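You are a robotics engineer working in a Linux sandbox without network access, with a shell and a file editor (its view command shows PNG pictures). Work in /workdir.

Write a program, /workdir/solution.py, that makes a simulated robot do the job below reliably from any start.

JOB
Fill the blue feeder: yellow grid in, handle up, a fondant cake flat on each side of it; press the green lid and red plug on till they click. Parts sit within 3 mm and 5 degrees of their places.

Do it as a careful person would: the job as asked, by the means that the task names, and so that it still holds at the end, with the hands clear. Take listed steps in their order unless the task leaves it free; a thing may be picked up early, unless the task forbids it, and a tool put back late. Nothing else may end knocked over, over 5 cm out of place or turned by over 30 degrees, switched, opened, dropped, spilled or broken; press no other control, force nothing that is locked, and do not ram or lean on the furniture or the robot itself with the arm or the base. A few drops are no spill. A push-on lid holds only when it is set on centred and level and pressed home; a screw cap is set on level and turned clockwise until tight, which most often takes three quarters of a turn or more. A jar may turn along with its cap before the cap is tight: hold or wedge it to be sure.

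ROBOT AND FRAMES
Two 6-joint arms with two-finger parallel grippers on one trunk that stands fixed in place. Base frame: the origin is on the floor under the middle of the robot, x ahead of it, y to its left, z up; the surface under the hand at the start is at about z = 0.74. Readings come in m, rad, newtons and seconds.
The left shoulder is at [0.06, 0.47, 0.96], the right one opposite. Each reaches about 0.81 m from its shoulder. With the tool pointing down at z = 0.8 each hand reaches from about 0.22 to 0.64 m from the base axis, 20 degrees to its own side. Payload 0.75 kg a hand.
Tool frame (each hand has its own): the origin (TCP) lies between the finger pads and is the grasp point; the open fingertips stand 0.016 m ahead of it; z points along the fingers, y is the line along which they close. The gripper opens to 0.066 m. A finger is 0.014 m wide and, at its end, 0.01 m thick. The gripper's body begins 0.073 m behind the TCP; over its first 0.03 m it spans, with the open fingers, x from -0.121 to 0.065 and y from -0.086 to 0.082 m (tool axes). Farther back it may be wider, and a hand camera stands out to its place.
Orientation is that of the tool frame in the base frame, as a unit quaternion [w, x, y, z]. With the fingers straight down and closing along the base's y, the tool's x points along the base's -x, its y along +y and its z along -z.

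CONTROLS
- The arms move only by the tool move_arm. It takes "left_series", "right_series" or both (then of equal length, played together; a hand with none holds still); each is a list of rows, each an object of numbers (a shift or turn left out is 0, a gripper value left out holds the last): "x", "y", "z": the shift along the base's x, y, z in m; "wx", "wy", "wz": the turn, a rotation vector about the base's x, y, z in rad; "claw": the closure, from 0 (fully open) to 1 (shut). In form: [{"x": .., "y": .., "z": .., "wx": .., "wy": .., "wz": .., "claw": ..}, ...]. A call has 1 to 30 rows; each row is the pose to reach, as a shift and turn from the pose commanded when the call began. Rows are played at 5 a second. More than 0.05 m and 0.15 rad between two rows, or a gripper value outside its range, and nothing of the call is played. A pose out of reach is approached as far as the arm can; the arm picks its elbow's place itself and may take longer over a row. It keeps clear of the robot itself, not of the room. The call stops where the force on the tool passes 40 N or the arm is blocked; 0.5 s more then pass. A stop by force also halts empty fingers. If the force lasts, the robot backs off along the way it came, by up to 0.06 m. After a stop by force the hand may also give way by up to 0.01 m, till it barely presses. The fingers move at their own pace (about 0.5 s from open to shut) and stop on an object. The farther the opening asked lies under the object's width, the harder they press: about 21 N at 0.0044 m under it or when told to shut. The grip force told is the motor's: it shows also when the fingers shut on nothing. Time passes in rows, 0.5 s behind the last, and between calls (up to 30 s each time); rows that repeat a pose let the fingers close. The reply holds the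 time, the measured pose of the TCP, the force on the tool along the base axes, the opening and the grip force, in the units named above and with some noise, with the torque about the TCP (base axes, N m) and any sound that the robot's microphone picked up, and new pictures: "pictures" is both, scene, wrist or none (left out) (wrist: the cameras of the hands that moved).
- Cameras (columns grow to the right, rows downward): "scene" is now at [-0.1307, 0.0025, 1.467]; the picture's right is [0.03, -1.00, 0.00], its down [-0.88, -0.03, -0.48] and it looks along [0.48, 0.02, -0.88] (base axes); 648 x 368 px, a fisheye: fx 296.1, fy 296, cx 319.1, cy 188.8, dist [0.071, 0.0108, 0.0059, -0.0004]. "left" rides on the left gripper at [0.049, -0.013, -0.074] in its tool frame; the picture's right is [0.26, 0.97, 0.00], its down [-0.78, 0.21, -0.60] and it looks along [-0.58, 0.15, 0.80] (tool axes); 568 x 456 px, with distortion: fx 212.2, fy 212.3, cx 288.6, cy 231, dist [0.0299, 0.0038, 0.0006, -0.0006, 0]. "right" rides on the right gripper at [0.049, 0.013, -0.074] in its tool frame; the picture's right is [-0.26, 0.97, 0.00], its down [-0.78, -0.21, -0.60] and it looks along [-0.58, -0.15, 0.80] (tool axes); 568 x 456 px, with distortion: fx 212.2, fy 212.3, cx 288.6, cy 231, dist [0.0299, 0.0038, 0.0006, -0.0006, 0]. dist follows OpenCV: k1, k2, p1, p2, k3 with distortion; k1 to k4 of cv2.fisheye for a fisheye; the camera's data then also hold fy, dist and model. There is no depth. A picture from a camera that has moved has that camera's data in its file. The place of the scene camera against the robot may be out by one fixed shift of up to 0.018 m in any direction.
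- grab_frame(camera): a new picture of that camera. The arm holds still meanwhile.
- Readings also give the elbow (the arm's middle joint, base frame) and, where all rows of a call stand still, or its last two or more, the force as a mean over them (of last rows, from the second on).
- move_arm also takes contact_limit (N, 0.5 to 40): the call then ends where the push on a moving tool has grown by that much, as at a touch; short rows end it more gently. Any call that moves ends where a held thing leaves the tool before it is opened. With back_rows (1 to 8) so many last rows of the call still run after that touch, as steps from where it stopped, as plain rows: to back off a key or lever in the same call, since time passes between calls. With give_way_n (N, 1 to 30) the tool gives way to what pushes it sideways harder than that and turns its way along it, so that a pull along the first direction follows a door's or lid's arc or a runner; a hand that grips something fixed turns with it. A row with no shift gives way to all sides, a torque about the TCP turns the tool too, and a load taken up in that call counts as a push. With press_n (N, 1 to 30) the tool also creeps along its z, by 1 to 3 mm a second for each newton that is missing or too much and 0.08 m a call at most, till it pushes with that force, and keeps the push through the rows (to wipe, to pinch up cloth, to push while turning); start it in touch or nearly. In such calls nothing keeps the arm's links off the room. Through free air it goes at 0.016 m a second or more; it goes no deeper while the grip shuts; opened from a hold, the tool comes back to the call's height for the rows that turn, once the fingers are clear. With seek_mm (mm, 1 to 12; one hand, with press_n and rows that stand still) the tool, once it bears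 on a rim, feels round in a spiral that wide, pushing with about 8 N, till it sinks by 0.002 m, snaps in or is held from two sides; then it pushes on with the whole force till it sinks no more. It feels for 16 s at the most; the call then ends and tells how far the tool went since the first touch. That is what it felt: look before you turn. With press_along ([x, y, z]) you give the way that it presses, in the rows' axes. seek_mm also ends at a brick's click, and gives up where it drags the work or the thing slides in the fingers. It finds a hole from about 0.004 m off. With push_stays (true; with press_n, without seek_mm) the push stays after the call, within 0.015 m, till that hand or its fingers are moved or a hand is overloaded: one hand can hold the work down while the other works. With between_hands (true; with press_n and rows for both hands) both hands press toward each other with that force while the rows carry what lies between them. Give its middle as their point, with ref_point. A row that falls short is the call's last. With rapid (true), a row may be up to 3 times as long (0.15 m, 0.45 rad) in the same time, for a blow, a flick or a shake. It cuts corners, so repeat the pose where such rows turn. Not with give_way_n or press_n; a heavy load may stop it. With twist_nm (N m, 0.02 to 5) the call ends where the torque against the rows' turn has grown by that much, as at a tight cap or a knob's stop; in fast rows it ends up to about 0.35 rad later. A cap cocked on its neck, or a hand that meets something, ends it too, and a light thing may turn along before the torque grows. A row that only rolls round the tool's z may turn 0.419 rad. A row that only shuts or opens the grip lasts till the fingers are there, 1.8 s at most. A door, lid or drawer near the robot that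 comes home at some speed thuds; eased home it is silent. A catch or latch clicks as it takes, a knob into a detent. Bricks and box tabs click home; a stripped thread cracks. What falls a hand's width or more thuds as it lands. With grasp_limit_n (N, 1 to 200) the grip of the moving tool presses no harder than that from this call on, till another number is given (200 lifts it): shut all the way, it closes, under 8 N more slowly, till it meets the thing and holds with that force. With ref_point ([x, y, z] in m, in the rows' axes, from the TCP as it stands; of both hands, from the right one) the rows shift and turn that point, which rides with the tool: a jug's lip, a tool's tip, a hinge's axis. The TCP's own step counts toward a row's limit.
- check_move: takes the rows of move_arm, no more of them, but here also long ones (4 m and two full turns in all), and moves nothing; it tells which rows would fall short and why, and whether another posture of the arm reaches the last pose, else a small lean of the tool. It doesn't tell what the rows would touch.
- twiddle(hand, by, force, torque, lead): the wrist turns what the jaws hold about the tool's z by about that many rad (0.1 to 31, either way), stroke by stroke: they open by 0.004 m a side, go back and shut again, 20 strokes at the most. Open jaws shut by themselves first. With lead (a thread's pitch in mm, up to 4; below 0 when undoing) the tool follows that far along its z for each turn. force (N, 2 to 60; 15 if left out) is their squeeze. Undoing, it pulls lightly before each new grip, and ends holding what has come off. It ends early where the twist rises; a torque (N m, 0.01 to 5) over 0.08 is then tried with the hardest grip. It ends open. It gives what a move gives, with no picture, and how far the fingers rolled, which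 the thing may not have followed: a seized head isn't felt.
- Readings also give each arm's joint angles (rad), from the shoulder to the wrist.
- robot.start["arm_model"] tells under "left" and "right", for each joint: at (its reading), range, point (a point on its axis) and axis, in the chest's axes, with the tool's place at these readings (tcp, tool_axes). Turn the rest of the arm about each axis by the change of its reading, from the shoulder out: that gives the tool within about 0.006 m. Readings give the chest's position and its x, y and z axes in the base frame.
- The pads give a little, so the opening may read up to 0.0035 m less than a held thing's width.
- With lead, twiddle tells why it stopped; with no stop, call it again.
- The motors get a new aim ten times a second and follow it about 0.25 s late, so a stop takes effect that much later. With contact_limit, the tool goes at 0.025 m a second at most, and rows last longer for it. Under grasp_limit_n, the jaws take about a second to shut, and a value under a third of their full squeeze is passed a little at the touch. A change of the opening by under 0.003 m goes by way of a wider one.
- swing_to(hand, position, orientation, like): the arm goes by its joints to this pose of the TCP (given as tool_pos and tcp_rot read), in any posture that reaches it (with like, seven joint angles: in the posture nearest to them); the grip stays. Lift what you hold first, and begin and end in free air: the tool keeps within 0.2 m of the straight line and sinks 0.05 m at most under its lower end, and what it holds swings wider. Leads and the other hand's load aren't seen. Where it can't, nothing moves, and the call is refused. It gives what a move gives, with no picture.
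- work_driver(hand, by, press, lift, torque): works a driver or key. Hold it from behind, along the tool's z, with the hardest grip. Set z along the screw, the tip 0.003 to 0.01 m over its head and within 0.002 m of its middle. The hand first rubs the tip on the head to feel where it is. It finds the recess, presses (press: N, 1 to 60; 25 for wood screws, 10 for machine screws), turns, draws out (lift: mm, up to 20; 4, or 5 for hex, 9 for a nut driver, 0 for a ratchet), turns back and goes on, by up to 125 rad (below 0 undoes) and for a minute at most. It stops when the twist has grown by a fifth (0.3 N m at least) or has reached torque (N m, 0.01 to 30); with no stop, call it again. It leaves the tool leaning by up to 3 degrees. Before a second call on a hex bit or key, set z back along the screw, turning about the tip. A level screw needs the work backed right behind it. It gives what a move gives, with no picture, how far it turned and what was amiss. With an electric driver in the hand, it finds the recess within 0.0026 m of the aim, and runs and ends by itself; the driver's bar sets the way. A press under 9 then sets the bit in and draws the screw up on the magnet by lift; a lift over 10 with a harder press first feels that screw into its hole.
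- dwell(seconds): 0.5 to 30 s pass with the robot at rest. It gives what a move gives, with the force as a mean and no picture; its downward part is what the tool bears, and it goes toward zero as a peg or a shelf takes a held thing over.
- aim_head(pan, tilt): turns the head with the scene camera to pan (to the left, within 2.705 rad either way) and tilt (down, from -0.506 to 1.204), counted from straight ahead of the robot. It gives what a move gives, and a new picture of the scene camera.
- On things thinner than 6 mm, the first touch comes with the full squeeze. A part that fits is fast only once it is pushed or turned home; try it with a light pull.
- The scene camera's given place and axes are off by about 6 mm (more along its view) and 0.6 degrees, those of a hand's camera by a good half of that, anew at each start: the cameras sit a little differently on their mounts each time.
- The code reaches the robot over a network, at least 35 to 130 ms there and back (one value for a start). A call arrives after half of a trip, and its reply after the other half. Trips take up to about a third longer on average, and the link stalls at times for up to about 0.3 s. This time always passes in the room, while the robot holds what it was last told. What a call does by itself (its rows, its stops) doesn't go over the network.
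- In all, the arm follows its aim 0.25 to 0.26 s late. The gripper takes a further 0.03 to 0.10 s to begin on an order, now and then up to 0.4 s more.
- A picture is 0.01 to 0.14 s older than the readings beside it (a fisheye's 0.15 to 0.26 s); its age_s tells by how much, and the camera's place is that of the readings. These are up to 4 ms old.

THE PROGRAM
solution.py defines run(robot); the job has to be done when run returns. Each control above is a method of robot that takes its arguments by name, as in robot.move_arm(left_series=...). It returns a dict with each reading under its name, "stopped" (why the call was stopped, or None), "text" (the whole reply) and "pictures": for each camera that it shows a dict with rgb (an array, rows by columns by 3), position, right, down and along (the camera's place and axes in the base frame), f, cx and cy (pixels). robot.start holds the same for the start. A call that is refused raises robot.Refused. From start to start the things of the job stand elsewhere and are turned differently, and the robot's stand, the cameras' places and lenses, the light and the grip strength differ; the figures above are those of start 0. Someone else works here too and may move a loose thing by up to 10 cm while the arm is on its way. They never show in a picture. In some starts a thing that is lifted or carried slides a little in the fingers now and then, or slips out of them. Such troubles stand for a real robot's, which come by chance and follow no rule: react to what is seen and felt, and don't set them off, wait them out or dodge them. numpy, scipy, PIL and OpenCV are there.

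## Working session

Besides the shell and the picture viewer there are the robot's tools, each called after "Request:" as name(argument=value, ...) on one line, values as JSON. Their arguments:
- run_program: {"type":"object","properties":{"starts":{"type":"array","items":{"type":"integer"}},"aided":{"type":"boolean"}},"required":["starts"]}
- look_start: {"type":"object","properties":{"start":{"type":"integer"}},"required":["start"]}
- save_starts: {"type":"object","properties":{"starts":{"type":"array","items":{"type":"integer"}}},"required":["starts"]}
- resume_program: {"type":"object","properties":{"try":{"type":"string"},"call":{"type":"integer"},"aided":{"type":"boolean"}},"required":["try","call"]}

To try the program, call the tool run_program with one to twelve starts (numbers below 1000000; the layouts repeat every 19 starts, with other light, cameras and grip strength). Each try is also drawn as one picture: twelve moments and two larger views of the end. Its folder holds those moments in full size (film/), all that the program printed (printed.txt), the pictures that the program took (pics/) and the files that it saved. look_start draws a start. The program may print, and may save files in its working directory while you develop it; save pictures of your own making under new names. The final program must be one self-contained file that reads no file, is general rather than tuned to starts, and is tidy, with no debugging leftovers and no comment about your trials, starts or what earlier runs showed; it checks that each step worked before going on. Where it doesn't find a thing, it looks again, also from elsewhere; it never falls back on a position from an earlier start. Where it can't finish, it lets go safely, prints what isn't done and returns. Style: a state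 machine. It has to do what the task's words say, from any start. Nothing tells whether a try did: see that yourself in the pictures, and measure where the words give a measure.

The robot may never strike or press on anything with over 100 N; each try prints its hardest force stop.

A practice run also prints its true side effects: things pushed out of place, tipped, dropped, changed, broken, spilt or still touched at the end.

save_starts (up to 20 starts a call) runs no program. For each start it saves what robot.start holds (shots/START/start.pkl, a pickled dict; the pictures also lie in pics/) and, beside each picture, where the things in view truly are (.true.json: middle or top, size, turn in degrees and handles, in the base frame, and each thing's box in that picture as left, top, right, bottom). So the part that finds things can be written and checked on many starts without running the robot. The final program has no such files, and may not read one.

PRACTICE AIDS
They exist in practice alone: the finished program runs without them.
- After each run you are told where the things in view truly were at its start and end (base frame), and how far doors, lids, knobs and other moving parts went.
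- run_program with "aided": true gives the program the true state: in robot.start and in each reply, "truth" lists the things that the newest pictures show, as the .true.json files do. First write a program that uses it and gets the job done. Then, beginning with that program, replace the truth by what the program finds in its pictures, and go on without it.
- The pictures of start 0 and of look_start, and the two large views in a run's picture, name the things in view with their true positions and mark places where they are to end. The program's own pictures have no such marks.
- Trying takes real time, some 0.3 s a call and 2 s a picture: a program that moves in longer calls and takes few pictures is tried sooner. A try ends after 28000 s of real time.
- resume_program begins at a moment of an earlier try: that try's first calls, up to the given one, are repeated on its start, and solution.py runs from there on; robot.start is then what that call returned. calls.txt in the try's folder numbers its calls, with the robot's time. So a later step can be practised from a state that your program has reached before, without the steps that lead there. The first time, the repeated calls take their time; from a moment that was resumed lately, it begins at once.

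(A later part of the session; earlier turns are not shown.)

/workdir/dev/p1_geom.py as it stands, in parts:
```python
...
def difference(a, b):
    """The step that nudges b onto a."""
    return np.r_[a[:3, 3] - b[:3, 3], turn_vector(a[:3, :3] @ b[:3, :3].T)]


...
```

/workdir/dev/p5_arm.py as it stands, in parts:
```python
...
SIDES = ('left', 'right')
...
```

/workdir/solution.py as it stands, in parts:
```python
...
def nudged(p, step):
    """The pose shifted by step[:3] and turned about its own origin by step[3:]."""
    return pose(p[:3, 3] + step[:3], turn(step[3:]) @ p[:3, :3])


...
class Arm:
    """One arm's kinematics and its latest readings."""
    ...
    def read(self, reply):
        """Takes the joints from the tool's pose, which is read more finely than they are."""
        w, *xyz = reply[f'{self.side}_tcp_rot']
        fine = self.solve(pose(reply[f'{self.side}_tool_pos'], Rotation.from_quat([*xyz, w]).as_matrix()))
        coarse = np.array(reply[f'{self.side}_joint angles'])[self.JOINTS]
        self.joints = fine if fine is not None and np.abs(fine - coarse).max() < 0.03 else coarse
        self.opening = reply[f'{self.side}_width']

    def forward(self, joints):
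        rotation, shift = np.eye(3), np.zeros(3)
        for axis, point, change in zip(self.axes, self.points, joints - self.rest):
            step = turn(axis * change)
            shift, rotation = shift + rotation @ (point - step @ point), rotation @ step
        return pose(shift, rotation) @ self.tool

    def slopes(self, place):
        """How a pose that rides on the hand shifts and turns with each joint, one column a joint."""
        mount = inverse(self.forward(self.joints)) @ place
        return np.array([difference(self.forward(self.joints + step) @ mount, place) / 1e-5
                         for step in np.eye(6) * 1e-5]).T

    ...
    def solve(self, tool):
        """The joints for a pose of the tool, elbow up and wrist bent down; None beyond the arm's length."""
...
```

View /workdir/runs/016_start22/film.png

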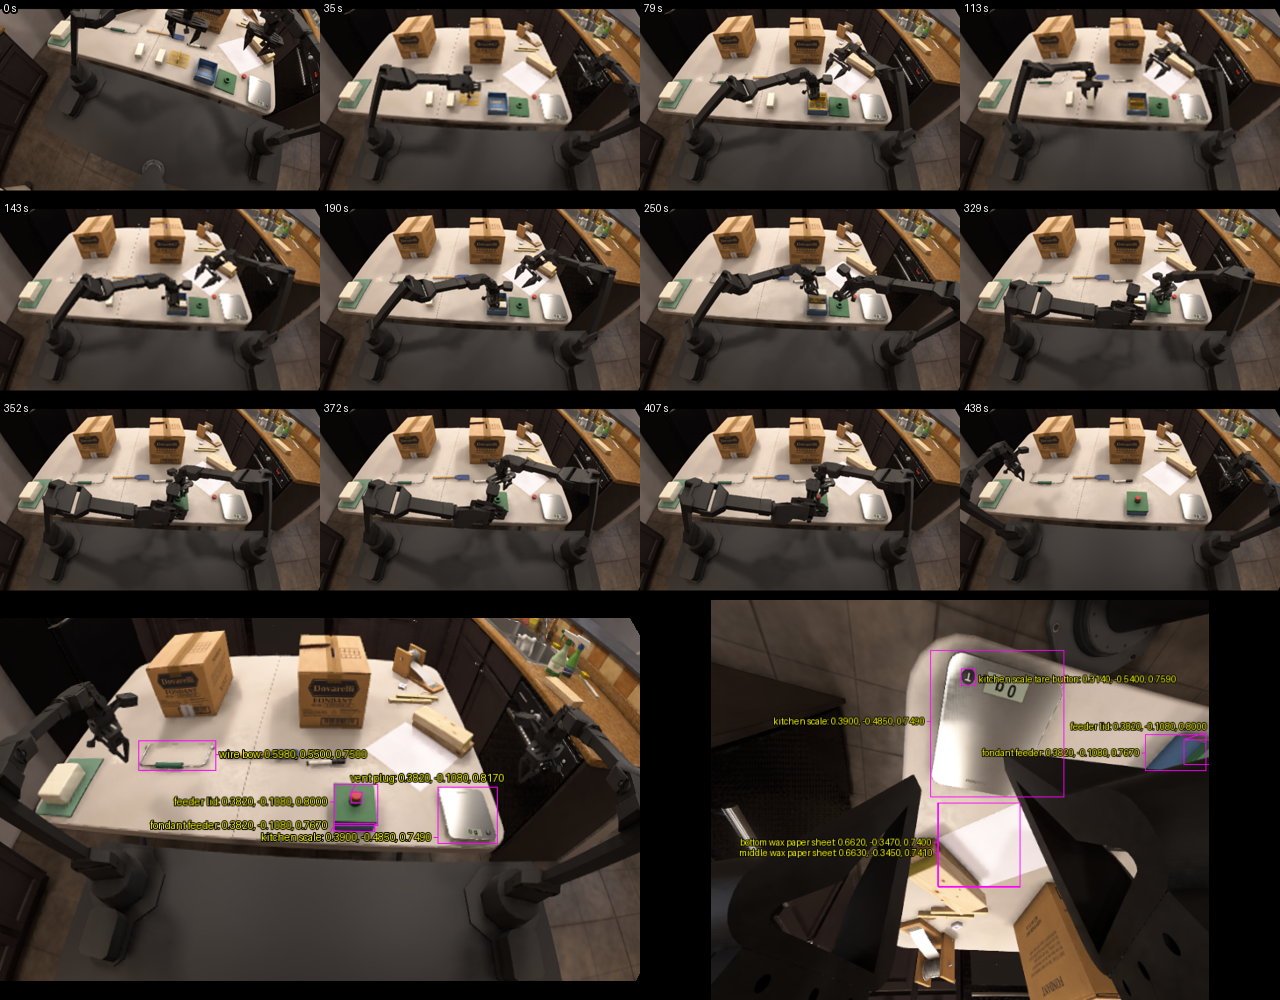

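```bash
cd /workdir; cp solution.py my/solution_016.py; cat > dev/t10.py <<'EOF'
exec(open('/workdir/dev/lib.py').read())
np.set_printoptions(formatter={'float':'{:6.1f}'.format},linewidth=220)
log=pickle.load(open(f'runs/{sys.argv[1]}/log.pkl','rb')); side={'l':'left','r':'right'}[sys.argv[2]]
arm=Arm(side,log[0][2])
for rg in sys.argv[3].split(','):
  a,b=map(int,rg.split('-')); arm.read(log[a-1][2]); lead=np.zeros(6)
  for i in range(a,b+1):
    name,kw,rep,ex=log[i]; rows=kw.get(side+'_series'); q0=arm.joints; arm.read(rep)
    d=np.array([rows[-1].get(k,0) for k in ('x','y','z','wx','wy','wz')]) if rows else np.zeros(6)
    qc=arm.solve(nudged(arm.forward(q0),d)); c=(qc-q0) if qc is not None else np.zeros(6)
    lead+=c-(arm.joints-q0)
    here=arm.forward(arm.joints)
    tau=arm.slopes(here).T@np.r_[rep[side+'_contact_force'],rep[side+'_moment']]
    s=f'{i} cmd {c*1e3} got {(arm.joints-q0)*1e3} lead {lead*1e3} F {rep[side+"_contact_force"][2]}'
    if 'belief' in ex: s=f'{i} LOOK err {pickle.loads(ex["belief"])[0][side+" joints"]*1e3} got {(arm.joints-q0)*1e3}'
    print(s)
EOF
python3 dev/t10.py 016_start22 l 70-146,177-218; python3 dev/t10.py 016_start22 r 261-278
```

```text
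70 LOOK err [ -11.4    1.7   -5.6  -21.3   19.9  -47.1] got [   0.1    0.6   -1.1   -0.1    0.5    0.2]
71 cmd [ -17.4  -78.5  142.9   61.1 -122.4  -58.4] got [ -13.3  -36.4  120.7   52.7 -114.9  -48.1] lead [  -4.2  -43.0   24.1    8.6   -8.4  -10.6] F -5.2
72 cmd [   2.0   26.8    4.0    7.7  -15.3   -7.9] got [  -0.0   -0.1   22.7   15.5  -27.6  -13.0] lead [  -2.1  -16.1    5.3    0.8    3.9   -5.5] F -3.3
73 cmd [  -0.1  -11.5   -5.6   -8.6   -7.8   -2.1] got [  -0.7   -0.8   -8.1   -4.4   -0.3   -2.2] lead [  -1.5  -26.8    7.8   -3.4   -3.6   -5.5] F -5.4
74 LOOK err [ -10.7    1.8   -6.1  -20.3   19.3  -47.3] got [   0.7    1.2   -4.5   -3.8    3.4    4.5]
75 cmd [  -0.1   15.4   11.9    7.2   -5.5    2.5] got [  -0.1    0.1   13.9    4.4  -14.6   -1.4] lead [  -2.1  -13.0   11.0    3.2    1.8   -6.2] F -1.0
76 cmd [  -0.1    4.0    6.0   -1.9   -7.9   -7.3] got [   0.1    0.2    0.3   -2.6   -2.1    0.8] lead [  -2.3   -9.2   16.7    3.9   -3.9  -14.3] F -0.5
77 cmd [  -0.1    3.8    6.4    5.8   -6.7   -5.1] got [   0.2    1.0   16.3    0.7  -18.2   -4.9] lead [  -2.6   -6.4    6.8    9.0    7.6  -14.5] F -0.7
78 cmd [  -0.1    4.2    5.7    5.6   -9.1   -6.9] got [  -0.1   -0.4    1.9    4.6   -0.5  -11.1] lead [  -2.5   -1.8   10.6   10.0   -1.0  -10.3] F 0.1
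79 cmd [   0.0    4.1    5.9    1.6  -11.0    8.2] got [  -0.4    6.6   -1.5    5.8   -0.3    2.2] lead [  -2.2   -4.4   18.0    5.8  -11.6   -4.3] F 1.3
80 cmd [  -0.1    4.1    5.7   -7.2  -12.7   -4.4] got [  -0.0    3.2    3.7   -2.7  -16.4   -0.6] lead [  -2.2   -3.4   20.1    1.3   -7.9   -8.1] F 0.3
81 cmd [  -0.1  -10.8   -7.1    2.7   13.9    1.0] got [  -0.1    0.9   -0.0   -1.1    5.7   -0.3] lead [  -2.2  -15.0   13.0    5.1    0.3   -6.8] F -2.7
82 cmd [  -0.0   15.4   12.0    6.2  -18.4   -5.8] got [  -0.1    1.2   11.8    4.0  -17.4   -1.7] lead [  -2.2   -0.9   13.2    7.4   -0.8  -10.8] F 1.2
83 cmd [  -0.1    4.5    5.2    3.3   -8.5   -6.7] got [   0.1   -1.9   13.6   -1.1  -15.1   -0.2] lead [  -2.3    5.5    4.9   11.8    5.9  -17.4] F 1.8
84 cmd [  -0.1    4.6    5.0    7.6   -9.4  -11.9] got [  -0.4    5.7    2.1   17.0   -4.0  -17.3] lead [  -2.1    4.4    7.8    2.4    0.5  -11.9] F 2.2
85 cmd [  -0.0  -10.6   -7.3  -13.4   -2.9    9.8] got [   1.1    1.3    0.3   -8.1   -4.5    2.6] lead [  -3.2   -7.5    0.3   -2.9    2.1   -4.7] F -1.8
86 cmd [  -0.1   15.9   11.1   -1.0   -9.9   -3.0] got [  -0.2    1.6   17.4   -5.2  -16.6   -3.9] lead [  -3.1    6.8   -6.0    1.3    8.8   -3.8] F 0.2
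87 cmd [  -0.0  -10.7   -6.9   12.9   -7.8   -4.6] got [  -0.6   -1.4   -3.7    7.3   -2.9    1.8] lead [  -2.4   -2.5   -9.2    6.8    4.0  -10.2] F -2.1
88 LOOK err [  -9.9   -3.4    6.5  -21.8    7.0  -49.8] got [   0.0    0.6   -1.6   -0.2    1.4   -1.0]
89 cmd [  -0.0   -0.5    1.1    2.6   -5.4   15.8] got [   0.3    1.0   -3.3    4.2    0.7   13.3] lead [  -2.9   -4.9   -2.6    5.5   -3.9   -6.8] F -1.1
90 cmd [  -0.1   -0.5    1.1   -8.5   -2.4   -2.7] got [  -0.6   -0.7   -5.4   -6.5   -2.4   -2.8] lead [  -2.3   -4.7    3.9    3.6   -3.9   -6.8] F -0.8
91 cmd [  -0.0   -0.7    1.3    8.4   15.1    7.5] got [   0.3   -1.0    5.6    2.5    0.4    5.8] lead [  -2.6   -4.4   -0.4    9.5   10.8   -5.0] F -1.6
92 cmd [  -0.1   12.5    9.4    2.6  -11.4   -9.9] got [  -0.2    3.2    4.4   13.0   -6.8   -8.6] lead [  -2.6    5.0    4.6   -0.9    6.1   -6.3] F 1.3
93 cmd [  -0.1  -10.7   -7.1  -13.9    4.1    7.6] got [   0.2    0.7   -3.7  -12.4   10.7    5.5] lead [  -2.9   -6.5    1.2   -2.4   -0.6   -4.2] F -1.0
94 cmd [  -0.0   -0.4    1.0    7.4  -10.9   -7.3] got [  -0.5   -1.9   -2.8    3.5   -7.1   -7.0] lead [  -2.5   -5.0    5.0    1.6   -4.4   -4.5] F -1.0
95 cmd [  -0.0   -0.7    1.3   -7.2   12.7   12.1] got [  -0.0    1.5   -2.1   -9.1    4.5   12.5] lead [  -2.5   -7.2    8.4    3.5    3.8   -4.9] F -0.9
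96 cmd [  -0.1   -0.5    1.1   12.5    2.2  -10.3] got [  -0.7   -0.0    3.4   17.9    1.3  -11.3] lead [  -1.8   -7.7    6.2   -1.9    4.7   -3.9] F -1.1
97 cmd [  -0.0   -0.5    1.1  -11.8  -11.3    7.8] got [   0.0    0.6   -1.4  -19.1    2.1   14.3] lead [  -1.9   -8.8    8.7    5.5   -8.6  -10.4] F -0.9
98 cmd [  -0.1   -0.5    1.1   16.4   -3.2  -15.5] got [   0.1   -0.4    1.8   16.5  -11.7  -18.8] lead [  -2.0   -8.8    7.9    5.4   -0.1   -7.2] F -0.1
99 cmd [  -0.0   -0.7    1.3  -10.1   13.4   12.6] got [   0.5   -0.2   10.4   -6.6   -2.1   10.9] lead [  -2.6   -9.3   -1.2    1.9   15.4   -5.5] F -3.0
100 cmd [  -0.1   -0.3    0.9    9.6  -13.7  -13.5] got [   0.0    0.2    0.4    2.4   -6.7   -3.7] lead [  -2.7   -9.9   -0.7    9.2    8.3  -15.2] F -2.6
101 LOOK err [  -8.5   -6.2   13.8  -23.1   -0.1  -53.0] got [  -0.8   -0.2    1.0    3.8   -0.8   -4.3]
102 cmd [   7.4    2.4  -50.6  -39.2   75.9   50.0] got [   4.2   -2.1  -36.9  -35.9   70.7   42.5] lead [   1.3   -5.4  -14.8    2.2   14.0   -3.5] F -4.6
103 cmd [   0.2   14.7  -42.1   -0.7   22.5    2.6] got [   2.1    8.4  -54.5   -1.1   35.0    8.8] lead [  -0.7    0.9   -2.4    2.5    1.5   -9.7] F -0.6
104 cmd [  -2.2  -11.5    6.9   -8.6    5.8    3.3] got [   0.6   -0.8    1.3   -6.6    0.7    0.5] lead [  -3.5   -9.9    3.2    0.5    6.5   -6.9] F -1.3
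105 cmd [  -0.1   -0.7    1.3   -4.3    3.5    3.5] got [   0.0    0.1    0.1    0.0   -0.2   -0.1] lead [  -3.5  -10.7    4.5   -3.8   10.3   -3.3] F -1.5
106 cmd [  -0.1   -0.7    1.4   -4.3    3.5    3.5] got [  -0.3    1.5   -3.1  -14.1   11.6   11.6] lead [  -3.3  -12.9    9.0    6.1    2.2  -11.4] F -3.4
107 cmd [  -0.1   -0.6    1.2   14.5  -12.4  -12.4] got [  -0.4   -1.3    2.0    9.6   -4.4   -4.9] lead [  -3.0  -12.1    8.2   11.0   -5.8  -18.9] F -1.0
108 cmd [  -0.1   15.4   11.8    3.0  -10.2   -6.0] got [   0.3    0.5   24.3   11.2  -28.9  -24.4] lead [  -3.4    2.8   -4.3    2.8   12.9   -0.4] F 1.6
109 cmd [   0.0  -11.1   -6.2  -10.6   -4.1   16.1] got [   0.3    0.3   -0.5   -7.6    1.3   16.9] lead [  -3.7   -8.5  -10.0   -0.1    7.5   -1.2] F -3.3
110 cmd [  -0.1   16.3   10.2    9.0  -12.9  -12.9] got [  -0.0    1.3    5.0    8.1  -14.4  -10.7] lead [  -3.7    6.6   -4.8    0.7    9.0   -3.4] F 0.1
111 cmd [  -0.1    4.6    4.8   -8.3   -7.3    2.9] got [  -0.9    3.1    3.6    1.2   -6.6   -0.3] lead [  -2.8    8.1   -3.6   -8.7    8.2   -0.2] F 0.7
112 cmd [  -0.1    4.7    4.6    3.4   -7.2   -6.3] got [  -0.3    6.6    2.4    0.5   -3.9   -3.6] lead [  -2.7    6.3   -1.4   -5.8    4.9   -3.0] F 1.3
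113 cmd [  -0.0  -10.9   -6.6    0.4   -2.3    2.7] got [   0.4   -0.2   -7.7   -5.6    1.1    7.0] lead [  -3.0   -4.4   -0.4    0.2    1.5   -7.3] F -2.2
114 cmd [  -0.1   -0.7    1.3    5.4   13.9   -5.4] got [  -0.4    1.8   -4.6    0.9    9.0   -0.7] lead [  -2.7   -6.9    5.5    4.8    6.4  -11.9] F -2.5
115 cmd [  -0.0   13.5   10.0    3.3  -12.0   -3.2] got [   0.8    7.3    4.9    2.9   -5.7   -2.9] lead [  -3.5   -0.8   10.6    5.1    0.1  -12.2] F 0.1
116 cmd [  -0.1  -10.8   -6.6   -3.3   -4.1   -1.2] got [  -0.4    3.7   -2.9   -1.8   -2.0   -2.8] lead [  -3.2  -15.4    6.9    3.7   -2.0  -10.6] F -2.3
117 cmd [  -0.0   -0.6    1.3    4.9   -2.3    3.6] got [  -0.4   -0.5   -0.5    1.2   -2.4    4.7] lead [  -2.8  -15.5    8.7    7.4   -1.9  -11.7] F -1.7
118 cmd [  -0.1   -0.6    1.3    2.2    9.7   -6.6] got [   0.2   -0.3   -6.2    3.8    8.0   -1.2] lead [  -3.1  -15.8   16.2    5.7   -0.2  -17.1] F -1.5
119 cmd [  -0.1   -0.6    1.3   -9.0    1.6    2.9] got [  -0.1    0.1   -0.0    0.7    7.2   -8.1] lead [  -3.0  -16.5   17.5   -3.9   -5.8   -6.0] F -1.0
120 cmd [  -0.0   -0.6    1.3   -3.5  -13.7    9.7] got [   0.2    2.3   -2.1   -7.2  -18.5    8.1] lead [  -3.2  -19.5   20.9   -0.2   -1.0   -4.5] F -0.9
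121 cmd [  -0.1   -0.8    1.4    7.7   20.9   -1.8] got [   0.4   -2.8    5.9   -0.8   15.3    1.0] lead [  -3.6  -17.5   16.5    8.3    4.5   -7.4] F -2.9
122 cmd [  -0.1   -0.5    1.1    2.9  -14.9   -4.4] got [  -0.4    1.6   -0.6    1.4   -5.4    1.0] lead [  -3.3  -19.5   18.2    9.8   -5.0  -12.7] F -2.8
123 cmd [  -0.1   -0.6    1.3    3.0   -1.8   -3.3] got [  -0.1    0.5   -1.4   -0.2    0.9    0.2] lead [  -3.3  -20.7   20.9   12.9   -7.7  -16.2] F -2.2
124 cmd [  -0.1   -0.6    1.3    3.1    2.9   -3.2] got [   0.3   -3.0    6.8   13.0   -7.3   -8.6] lead [  -3.6  -18.3   15.3    3.0    2.5  -10.8] F -2.6
125 cmd [  -0.1   -0.6    1.3  -14.1   -0.9    8.8] got [  -0.1    2.3   -4.1  -14.4    6.0    6.2] lead [  -3.6  -21.2   20.7    3.3   -4.4   -8.2] F -2.4
126 cmd [  -0.1   -0.6    1.2    9.9   -7.2   -7.1] got [  -0.9    1.4   -3.4   10.2    0.9   -6.7] lead [  -2.7  -23.2   25.3    3.0  -12.4   -8.6] F -2.4
127 cmd [  -0.1   -0.7    1.3   -8.4    3.6    9.5] got [   0.5   -1.5    2.5   -3.4   -3.1    4.4] lead [  -3.3  -22.4   24.1   -2.1   -5.6   -3.6] F -2.7
128 LOOK err [  -9.6   -9.4   20.1  -21.3   -2.3  -55.4] got [  -0.2    0.1   -0.6   -0.0    0.5   -0.0]
129 cmd [   0.2  -29.0  -28.7    1.5   29.1    1.0] got [  -0.2   -2.1  -34.5   -3.4   37.5    5.2] lead [  -2.8  -49.7   31.1    3.0  -14.8   -7.9] F -7.8
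130 cmd [  -2.2   11.8    5.5   -2.4    6.2    8.4] got [  -1.3    1.2    0.7   -5.9    2.1   12.8] lead [  -3.7  -39.1   35.9    6.5  -10.7  -12.3] F -5.7
131 cmd [  -0.1   -0.7    1.3   13.0    2.8  -11.9] got [  -0.9   -1.6    4.2   13.2    2.9  -13.6] lead [  -2.9  -38.1   33.1    6.3  -10.8  -10.6] F -5.5
132 cmd [  -0.1   16.6    9.5   -2.7  -19.6    3.4] got [   0.0    1.1    5.0    1.4  -14.7    0.9] lead [  -3.0  -22.7   37.6    2.3  -15.8   -8.1] F -1.5
133 cmd [  -0.1    4.7    4.6    0.4   -5.0   -5.4] got [   0.3   -1.0   12.7   -1.1  -13.2    0.4] lead [  -3.3  -16.9   29.5    3.8   -7.5  -13.8] F -1.0
134 LOOK err [  -8.8   -7.2   15.2  -22.5   -1.1  -45.4] got [  -0.1   -0.0    1.1    0.3   -1.0   -0.5]
135 cmd [  -0.2  -11.4   -5.9   -4.1   19.2  -17.0] got [  -0.2   -1.0    3.6    1.3   12.6  -16.8] lead [  -3.3  -27.5   19.6   -1.8   -0.2  -13.7] F -4.8
136 cmd [  -0.1   -0.5    1.2   -1.3  -13.5   -3.8] got [   0.3    1.5   -2.6   -4.1   -1.1   -6.6] lead [  -3.7  -29.5   23.4    0.9  -12.6  -11.0] F -3.3
137 LOOK err [  -9.9  -10.4   19.9  -23.9    0.2  -45.0] got [  -0.1    0.7   -2.2   -0.8    1.5    2.1]
138 cmd [  -0.1   -0.7    1.4   11.8   -7.5    6.7] got [   0.1   -2.8    4.8    3.4   -9.2    1.4] lead [  -3.8  -28.5   22.8   10.2  -12.8   -7.9] F -2.8
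139 cmd [  -0.1   -0.6    1.3    3.5   -2.8   -3.6] got [  -0.7    1.0   -2.3    4.0   -3.9    0.1] lead [  -3.2  -30.1   26.3    9.7  -11.7  -11.7] F -4.0
140 cmd [  -0.1   13.2    8.1    2.0    4.2   -5.1] got [   0.3   -0.2    0.5    1.7   -1.0    2.2] lead [  -3.6  -16.7   34.0   10.1   -6.5  -19.0] F -0.6
141 cmd [  -0.1    1.6    2.7   -2.7   -0.0   -4.3] got [   0.7   -0.1    4.5   -1.4    5.5   -7.2] lead [  -4.3  -15.0   32.2    8.7  -12.1  -16.1] F -0.6
142 cmd [   0.0  -11.0   -6.5   -0.9  -11.0    8.7] got [  -0.5    0.8   -3.4    5.7   -4.9   -0.5] lead [  -3.8  -26.7   29.1    2.1  -18.2   -6.9] F -2.7
143 cmd [  -0.1   -0.6    1.3   -7.7    9.2    3.8] got [   0.6   -1.5    2.6   -3.5   -3.7    5.9] lead [  -4.5  -25.9   27.8   -2.2   -5.2   -9.0] F -3.4
144 cmd [  -0.1   -0.6    1.2   -3.0    2.3   -6.9] got [  -0.6    1.7   -2.8  -13.9    5.7    3.7] lead [  -4.0  -28.2   31.7    8.7   -8.7  -19.6] F -4.0
145 cmd [  -0.0   -0.6    1.2   16.3   -5.0   -5.0] got [  -0.2   -0.3   -0.3   11.6    0.8   -2.3] lead [  -3.9  -28.4   33.3   13.3  -14.5  -22.3] F -3.1
146 LOOK err [  -9.7  -12.3   23.8  -26.2    0.1  -46.3] got [   0.1   -0.5    0.5    2.3   -0.8    0.5]
177 cmd [  -0.1  -11.2   -6.2   16.5   -3.1  -23.7] got [  -0.4    0.9   -7.3   15.7    0.7  -25.6] lead [   0.2  -12.1    1.1    0.8   -3.9    1.8] F -4.5
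178 cmd [  -0.1   -0.5    1.1  -13.2   11.0   14.7] got [   0.3   -2.2    1.6   -6.5    7.0    8.0] lead [  -0.1  -10.4    0.6   -6.0    0.1    8.5] F -4.2
179 cmd [  -0.1   16.6    9.6    8.5  -19.1  -11.3] got [  -0.4    1.2    4.8    2.7  -14.2   -9.7] lead [   0.2    5.1    5.5   -0.2   -4.7    6.9] F -1.0
180 cmd [  -0.1    5.1    4.0    5.9   -3.6   -3.2] got [  -0.2    1.2    1.2    3.5    0.5   -2.6] lead [   0.3    8.9    8.2    2.1   -8.8    6.3] F -0.8
181 cmd [  -0.1    5.0    4.1    4.8   -5.9   -3.4] got [  -0.0   -0.9    4.5    6.3   -9.4   -3.1] lead [   0.2   14.9    7.8    0.7   -5.3    6.0] F 0.7
182 cmd [  -0.1  -10.6   -7.4   -9.1   14.6    9.0] got [   0.3    0.8   -0.1   -7.2    6.9   11.2] lead [  -0.1    3.5    0.5   -1.2    2.4    3.8] F -1.5
183 cmd [  -0.1   16.0   10.8   14.5  -16.6  -21.3] got [  -0.4    0.9   17.2   15.2  -17.6  -26.0] lead [   0.2   18.6   -5.9   -2.0    3.4    8.5] F 0.0
184 cmd [  -0.1    5.5    3.4   11.6  -10.6  -13.7] got [  -0.0    3.9    4.7    9.1   -8.0  -10.4] lead [   0.2   20.2   -7.2    0.5    0.8    5.2] F 1.2
185 cmd [  -0.1    5.6    3.2    9.7  -10.8  -13.0] got [  -0.2   11.0   -0.9    8.1   -0.9  -11.1] lead [   0.3   14.7   -3.1    2.1   -9.1    3.3] F 1.2
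186 cmd [  -0.1  -10.7   -7.2    1.9   -8.7   -2.2] got [   0.1   -0.2    0.3    5.2   -9.6   -6.4] lead [   0.1    4.2  -10.6   -1.2   -8.2    7.5] F -1.8
187 cmd [  -0.1   17.0    9.0    3.3   -7.4   -4.6] got [  -0.4    1.3    4.6    7.1  -14.2  -11.2] lead [   0.4   20.0   -6.2   -5.0   -1.4   14.1] F 1.7
188 cmd [  -0.1  -10.8   -7.1   -9.0   15.3   12.8] got [   0.3   -0.5    3.0   -4.3   -0.2    6.8] lead [   0.1    9.6  -16.3   -9.6   14.1   20.1] F -1.7
189 cmd [  -0.1   16.9    9.2   15.5  -11.1  -17.5] got [  -1.0    8.0   -1.6   12.0    4.6  -14.6] lead [   1.0   18.5   -5.5   -6.1   -1.6   17.2] F 1.2
190 cmd [  -0.1    5.9    2.5    5.0   -9.4   -4.6] got [   0.3    7.1    2.4    4.1   -4.0   -4.7] lead [   0.6   17.3   -5.4   -5.2   -7.0   17.3] F 1.1
191 cmd [  -0.1  -10.6   -7.4    0.7   -6.5   -0.5] got [   0.9   -0.8    2.5   -0.5  -16.1    2.7] lead [  -0.3    7.5  -15.2   -4.1    2.5   14.1] F -1.4
192 cmd [  -0.1   -0.5    1.0   -2.8   12.7   -3.7] got [  -0.4    0.4    0.1    5.9   -0.1   -8.9] lead [  -0.0    6.6  -14.3  -12.8   15.4   19.3] F -3.8
193 cmd [  -0.1   -0.6    1.1   -6.4    4.3    8.7] got [  -0.1    0.5   -2.3   -5.3   13.1    8.4] lead [  -0.0    5.5  -10.8  -13.9    6.6   19.7] F -1.9
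194 cmd [  -0.1   -0.3    0.7    3.3  -13.3   -8.8] got [  -0.2    0.4   -0.8   -4.7   -2.5    2.1] lead [   0.1    4.8   -9.4   -5.9   -4.2    8.8] F -1.4
195 cmd [  -0.1   -0.5    1.0    7.1   -2.0   -4.0] got [  -0.4   -0.0    0.9    4.6   -8.2   -5.0] lead [   0.4    4.4   -9.3   -3.4    2.0    9.8] F -2.8
196 cmd [  -0.1   -0.6    1.1    2.1   13.2    1.8] got [  -0.1    0.4   -2.5    4.8    6.9   -0.2] lead [   0.4    3.4   -5.8   -6.1    8.4   11.8] F -3.3
197 cmd [  -0.1   -0.5    1.1   -9.7    1.1    4.5] got [  -0.0   -1.5    4.0   -1.3    1.0   -4.1] lead [   0.3    4.4   -8.7  -14.5    8.5   20.3] F -2.8
198 cmd [  -0.0   -0.4    0.8    3.7  -11.5    0.4] got [   0.1    0.9   -3.0   -6.7    3.6    9.2] lead [   0.2    3.1   -4.8   -4.2   -6.6   11.6] F -1.7
199 cmd [  -0.1   -0.4    0.9    6.7   -3.5   -9.7] got [   0.3   -0.5    1.6    1.8   -9.4   -2.8] lead [  -0.2    3.1   -5.5    0.8   -0.8    4.8] F -2.0
200 cmd [  -0.1   -0.5    1.0    2.2   11.5   -2.0] got [   0.0   -0.6    1.3    0.5   -0.5   -0.6] lead [  -0.3    3.2   -5.8    2.5   11.2    3.4] F -3.2
201 cmd [  -0.1   -0.5    1.0    2.8    2.5   -2.8] got [  -0.2    0.8   -2.3    1.4    8.4    0.8] lead [  -0.2    1.9   -2.5    4.0    5.3   -0.2] F -2.8
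202 cmd [  -0.1   -0.4    0.8   -2.4  -11.3   -1.8] got [  -0.5    1.0   -2.0   11.7   -2.6  -17.7] lead [   0.2    0.5    0.4  -10.2   -3.4   15.7] F -2.6
203 cmd [  -0.1   -0.7    1.4  -13.3    9.0   21.4] got [   0.2   -0.1   -0.6  -20.7   12.1   28.4] lead [  -0.1   -0.1    2.4   -2.8   -6.6    8.7] F -1.8
204 cmd [  -0.1   -0.4    0.8   13.3  -17.1  -15.3] got [  -0.2    0.2   -1.2   15.1  -17.6  -12.6] lead [   0.0   -0.7    4.4   -4.6   -6.1    6.0] F -1.4
205 cmd [  -0.1   -0.7    1.2  -13.1   16.6   10.1] got [   0.6   -0.6    1.7  -14.5    3.0    9.0] lead [  -0.7   -0.7    3.9   -3.1    7.5    7.0] F -1.5
206 cmd [  -0.1   -0.5    1.0   11.2    3.6  -10.7] got [   0.0    0.1   -0.7    9.8   10.8  -11.3] lead [  -0.8   -1.3    5.6   -1.7    0.3    7.7] F -2.4
207 LOOK err [  -3.4  -12.1   18.6  -30.7   -4.3  -27.4] got [  -0.8    0.5   -0.1    4.3    1.0   -4.8]
208 cmd [  -0.1   -0.5    1.0  -17.4  -14.0   16.3] got [   0.8   -1.2   -0.1  -21.9   -2.7   21.6] lead [  -0.9   -1.4    7.4   -1.3  -12.2    6.9] F -0.1
209 cmd [  -0.1   -0.4    0.9    9.7   -2.6  -11.0] got [  -1.3    1.8   -5.0    7.6   -8.1   -6.5] lead [   0.3   -3.6   13.3    0.8   -6.7    2.3] F -2.0
210 cmd [  -0.1   -0.7    1.3   -8.0   18.6    9.4] got [   0.9   -1.8    3.9   -6.2    4.9    6.0] lead [  -0.7   -2.6   10.7   -1.0    7.1    5.8] F -1.6
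211 cmd [  -0.1   -0.5    1.0    9.0    2.0   -9.9] got [  -0.9    1.4   -2.6    9.6    7.4   -5.5] lead [   0.1   -4.5   14.2   -1.6    1.6    1.4] F -2.0
212 cmd [  -0.1   13.1    2.2   -6.8  -13.1   -2.7] got [   0.8   -0.9    5.4   -9.6   -6.2   -2.6] lead [  -0.8    9.5   11.0    1.2   -5.3    1.3] F -0.3
213 cmd [   0.0  -10.8   -0.8   11.3   -2.3   -0.2] got [  -0.3   -0.8    3.2    6.1   -3.0    1.8] lead [  -0.6   -0.5    7.1    6.3   -4.6   -0.7] F -1.9
214 cmd [  -0.1   -0.5    1.0    4.8   -2.4   -7.2] got [   0.3    1.8    0.1   10.6   -6.2   -9.1] lead [  -0.9   -2.7    7.9    0.5   -0.8    1.1] F -1.6
215 cmd [  -0.1   -0.6    1.1  -10.4    9.9    3.0] got [  -0.3   -0.4    0.2   -8.9    8.6    2.4] lead [  -0.8   -2.9    8.9   -1.1    0.5    1.8] F -3.3
216 cmd [  -0.0   -0.3    0.8   10.1  -14.3   -5.8] got [  -0.0   -0.7    2.0    7.6  -12.1   -9.4] lead [  -0.8   -2.5    7.6    1.5   -1.8    5.4] F -1.8
217 cmd [  -0.1   -0.6    1.2   -6.9   11.5    9.8] got [  -0.1    0.4   -0.9   -1.2    3.4    6.6] lead [  -0.8   -3.5    9.7   -4.2    6.3    8.7] F -3.0
218 LOOK err [  -2.9  -12.7   19.6  -32.6   -5.5  -22.9] got [  -0.4    0.2    0.8    3.4    2.8   -4.9]
261 LOOK err [  -4.1   10.7   -3.0   48.1  -47.5  -36.7] got [  -0.2   -0.7    1.9    1.3   -6.8   -0.1]
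262 cmd [   0.0    0.1   -0.3   -8.4   12.8    2.8] got [   0.0    2.2   -4.3   -5.5    5.5   10.7] lead [   0.2   -1.3    1.9   -4.2   14.2   -7.7] F -0.3
263 cmd [  -0.0    0.2   -0.3    7.3    4.1  -11.9] got [  -0.3   -1.1    2.4    0.5    3.0   -6.9] lead [   0.5   -0.1   -0.8    2.6   15.2  -12.7] F -0.8
264 LOOK err [  -4.3   11.3   -3.7   47.9  -46.4  -36.1] got [   0.0   -0.4    0.8   -0.0   -0.4    0.0]
265 cmd [   0.0   17.6    9.4    2.4  -19.4   -1.0] got [  -0.0    9.2    4.1    5.3   -9.4  -10.4] lead [   0.5    8.8    3.6   -0.2    5.7   -3.4] F 2.9
266 cmd [   0.1    6.6    2.8   -7.4  -14.1   13.3] got [   1.4    5.1    3.1   -3.6  -13.0   17.9] lead [  -0.8   10.4    3.4   -4.0    4.6   -8.0] F 3.0
267 cmd [  -0.1    6.7    2.7   -1.9  -10.7  -11.4] got [  -0.1    4.3    3.3   -0.2   -7.7   -4.2] lead [  -0.8   12.8    2.7   -5.8    1.6  -15.2] F 5.1
268 cmd [   0.0    4.5    1.6   -1.6   -8.4   -2.2] got [   0.7    0.9    0.6   -1.3   -3.1    3.3] lead [  -1.5   16.4    3.7   -6.1   -3.7  -20.7] F 10.2
269 cmd [  -0.0    3.5    1.2   -2.0   -5.7   -3.8] got [  -1.1    0.9   -1.4    3.1    1.0   -2.7] lead [  -0.4   19.0    6.3  -11.3  -10.4  -21.8] F 11.9
270 cmd [  -0.0    3.3    1.2   -2.2   -4.9   -3.8] got [   4.7    0.4   -0.5  -13.2   -6.5    2.9] lead [  -5.0   22.0    8.0   -0.3   -8.8  -28.4] F 13.4
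271 cmd [   0.1    3.4   -5.4    1.7   10.0    8.9] got [   0.0    0.0    0.0    0.0    0.0    0.0] lead [  -4.9   25.3    2.6    1.5    1.2  -19.5] F 13.2
272 cmd [   0.1    3.1    1.2   -0.9    1.6    3.1] got [   0.2   -0.1    3.3   -0.1   -3.2    0.3] lead [  -5.1   28.6    0.5    0.6    5.9  -16.8] F 12.9
273 cmd [   0.0  -10.4   -1.4   -4.1    4.5    3.1] got [  -0.3    0.8   -1.5    1.3    2.4   -1.0] lead [  -4.8   17.4    0.6   -4.8    8.1  -12.7] F 4.7
274 cmd [   0.1    0.1   -0.3   -1.8    3.7    3.6] got [   0.0    0.0    0.0    0.0    0.0    0.0] lead [  -4.7   17.5    0.3   -6.6   11.8   -9.1] F 5.6
275 cmd [   0.1    0.1   -0.3   -1.9    3.7    3.6] got [  -0.6    1.2   -2.2    0.6    5.4   -1.0] lead [  -4.1   16.5    2.2   -9.1   10.1   -4.5] F 3.3
276 LOOK err [  -4.7   11.7   -4.0   48.2  -45.0  -35.2] got [  -0.1   -0.1    1.4   -0.0   -1.3   -0.1]
277 cmd [   0.0    0.1   -0.1    0.0    0.1    0.0] got [  -2.2    0.7    1.5   -5.8    1.0    0.6] lead [  -1.7   16.0   -1.0   -3.3   10.5   -5.0] F 3.5
278 cmd [   0.1 -133.2  -98.7   -1.3  184.3    2.5] got [  -1.7  -99.3  -89.8   -3.0  183.4    0.0] lead [   0.1  -17.9   -9.9   -1.7   11.3   -2.6] F -5.3
```

```bash
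cd /workdir; cat > dev/t11.py <<'EOF'
exec(open('/workdir/dev/lib.py').read())
# pure trims: executed wrist change (from the tool's position) against commanded
R=[]
for run in sys.argv[1:]:
  log=pickle.load(open(f'runs/{run}/log.pkl','rb'))
  for side in SIDES:
    arm=Arm(side,log[0][2]); prev=None
    for i in range(1,len(log)):
        name,kw,rep,ex=log[i]; rows=kw.get(side+'_series'); q0=arm.joints; arm.read(rep)
        if not rows or 'belief' in ex or 'claw' in rows[0] or kw.get('pictures'): continue
        d=np.array([rows[-1].get(k,0) for k in ('x','y','z','wx','wy','wz')])
        qc=arm.solve(nudged(arm.forward(q0),d)); qb=arm.solve(arm.forward(q0))
        if qc is None or qb is None or len(rows)>1: prev=None; continue
        c=qc-qb; J=arm.slopes(arm.forward(arm.joints))
        got=np.linalg.solve(J[[0,1,5],3:],(np.r_[np.array(rep[side+'_tool_pos'])-log[i-1][2][side+'_tool_pos'],difference(arm.forward(arm.joints),arm.forward(q0))[3:]])[[0,1,5]])
        if prev is not None and abs(c[1])<2e-3: R.append((c[3:],prev[0],prev[1],got))
        prev=(c[3:],got)
C,P,PG,G=(np.array(x)*1e3 for x in zip(*R)); print(len(C))
for j in range(3):
    rev=np.sign(C[:,j])!=np.sign(P[:,j]); s=np.sign(C[:,j])
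    for nm,m in (('rev',rev),('same',~rev)):
        x=(C[:,j]*s)[m]; y=(G[:,j]*s)[m]; o=np.argsort(x)
        print(j,nm,' '.join(f'{a:.0f}>{b:.0f}' for a,b in zip(x[o],y[o])))
    A=np.c_[C[:,j],P[:,j],PG[:,j],s]; c=np.linalg.lstsq(A,G[:,j],rcond=None)[0]; print('  fit got = cmd,prevcmd,prevgot,sign',c,'resid',(A@c-G[:,j]).std())
EOF
python3 dev/t11.py 016_start22 010_start0 2>&1 | tail -20
```

```text
Traceback (most recent call last):
  File "/workdir/dev/t11.py", line 5, in <module>
    log=pickle.load(open(f'runs/{run}/log.pkl','rb'))
                    ~~~~^^^^^^^^^^^^^^^^^^^^^^^^^^^^
FileNotFoundError: [Errno 2] No such file or directory: 'runs/010_start0/log.pkl'
```

```bash
cd /workdir && ls dev && wc -l dev/p*.py && cat dev/build.py && cat dev/hooks.py
```

```text
build.py
cal.py
calls.py
hooks.py
jt.py
kin0.py
lib.py
mont.py
ov.py
p1_geom.py
p2_shapes.py
p2b_parts.py
p3_view.py
p4_search.py
p5_arm.py
p6_belief.py
p7_plan.py
p8_rig.py
p9_job.py
t1.py
t10.py
t11.py
t2.py
t3.py
t4.py
t5.py
t6.py
t7.py
t8.py
t9.py
x1.py
x2.py
x3.py
xlib.py
   91 dev/p1_geom.py
  100 dev/p2_shapes.py
   31 dev/p2b_parts.py
  216 dev/p3_view.py
   51 dev/p4_search.py
  113 dev/p5_arm.py
  199 dev/p6_belief.py
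  188 dev/p7_plan.py
  190 dev/p8_rig.py
  398 dev/p9_job.py
 1577 total
import sys,re
parts=('p1_geom','p2_shapes','p2b_parts','p3_view','p4_search','p5_arm','p6_belief','p7_plan','p8_rig','p9_job')
src='\n'.join(open(f'/workdir/dev/{f}.py').read() for f in parts)
if 'final' in sys.argv: src=''.join(l for l in src.splitlines(True) if not l.rstrip().endswith('#dev'))
else: src+=open('/workdir/dev/hooks.py').read()
compile(src,'solution','exec')
open('/workdir/solution.py','w').write(src); print(len(src.splitlines()),'lines')

# ------------------------------------------------------------------ development hooks
import pickle, traceback, os
LOG, LINES, NOTES = [], [], []
TN = {'fondant feeder': FEEDER, 'bee grid': GRID, 'feeder lid': LID, 'vent plug': PLUG, 'fondant cake': 'cake'}
def show(d): return '[' + ' '.join('%.1f' % v for v in np.r_[d[:3] / MM, d[3:] / DEG]) + ']'
def trace(*a):
    LINES.append(f'{len(LOG) - 1:3d} ' + ' '.join(map(str, a)))
def checkpoint(job, state): pass
def note(camera, name, s, surprise):
    NOTES.append(f'{camera[0]}{camera[-1]*(camera[-1]==chr(33))}:{name[:4]} ' + (f'{s.support:.2f}/{s.edges}/{surprise:.0f}' if s else '-'))
def overlay(rig, cameras, names):
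    trace('   see', '  '.join(NOTES)); NOTES.clear()
    b = rig.belief
    LOG[-1][3].update(bodies={c: [(n, p) for n, (_, p) in zip(*b.bodies(c))] for c in cameras},
                      places={n: b.place(n) for n in [*b.known(), *SIDES]}, names=names,
                      belief=pickle.dumps((b.values, b.parents, b.mounts, b.cov)), lost=set(b.lost))
def true_offset(job):
    T = LOG[-1][2].get('truth')
    if not T: return ''
    hosts = [t for t in T if TN.get(t['name']) == job.step.host]
    parts = [t for t in T if TN.get(t['name'], '-') in job.step.part]
    if not hosts or not parts: return ''
    h, mine = hosts[0], job.belief.place(job.step.host)
    yaw = yaw_of(mine) + wrapped(h['yaw'] * DEG - yaw_of(mine), np.pi) if job.step.host == FEEDER else yaw_of(mine)
    offs = [turn(-UP * yaw) @ (np.array(p['centre']) - h['centre']) - job.plan.seat[:3, 3] * [1, 1, 0] for p in parts]
    k = int(np.argmin([np.hypot(*o[:2]) for o in offs]))
    return 'TRUE %.1f %.1f z%.0f yaw%.0f feeder %s' % (*offs[k][:2] / MM, parts[k]['centre'][2] * 1e3, wrapped(parts[k]['yaw'] * DEG - yaw, np.pi) / DEG, [round(c * 1e3) for c in h['centre']])
class Recorder:
    def __init__(s, robot):
        s._r, s.start, s.Refused = robot, robot.start, robot.Refused
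        LOG.append(('start', {}, robot.start, {}))
    def __getattr__(s, name):
        def call(**kw):
            if LOG[-1][2]['t'] > 1100: raise RuntimeError('dev time cap')
            rep = getattr(s._r, name)(**kw)
            LOG.append((name, kw, rep, {}))
            extra = [l for l in rep['text'].split('\n') if not l.startswith(('left', 'right', 'chest', 'head', 't:', 'stops so far'))]
            if extra: trace('   TEXT', ' | '.join(extra)[:300])
            return rep
        return call
_run = run
def run(robot):
    try:
        _run(Recorder(robot))
    except Exception:
        trace(traceback.format_exc()); print(traceback.format_exc()[-600:])
    finally:
        open('trace.txt', 'w').write('\n'.join(LINES) + '\n')
        pickle.dump(LOG, open('log.pkl', 'wb'))
        print('t', LOG[-1][2]['t'], '; '.join(l.split('FINAL offset')[1] for l in LINES if 'FINAL' in l))
```

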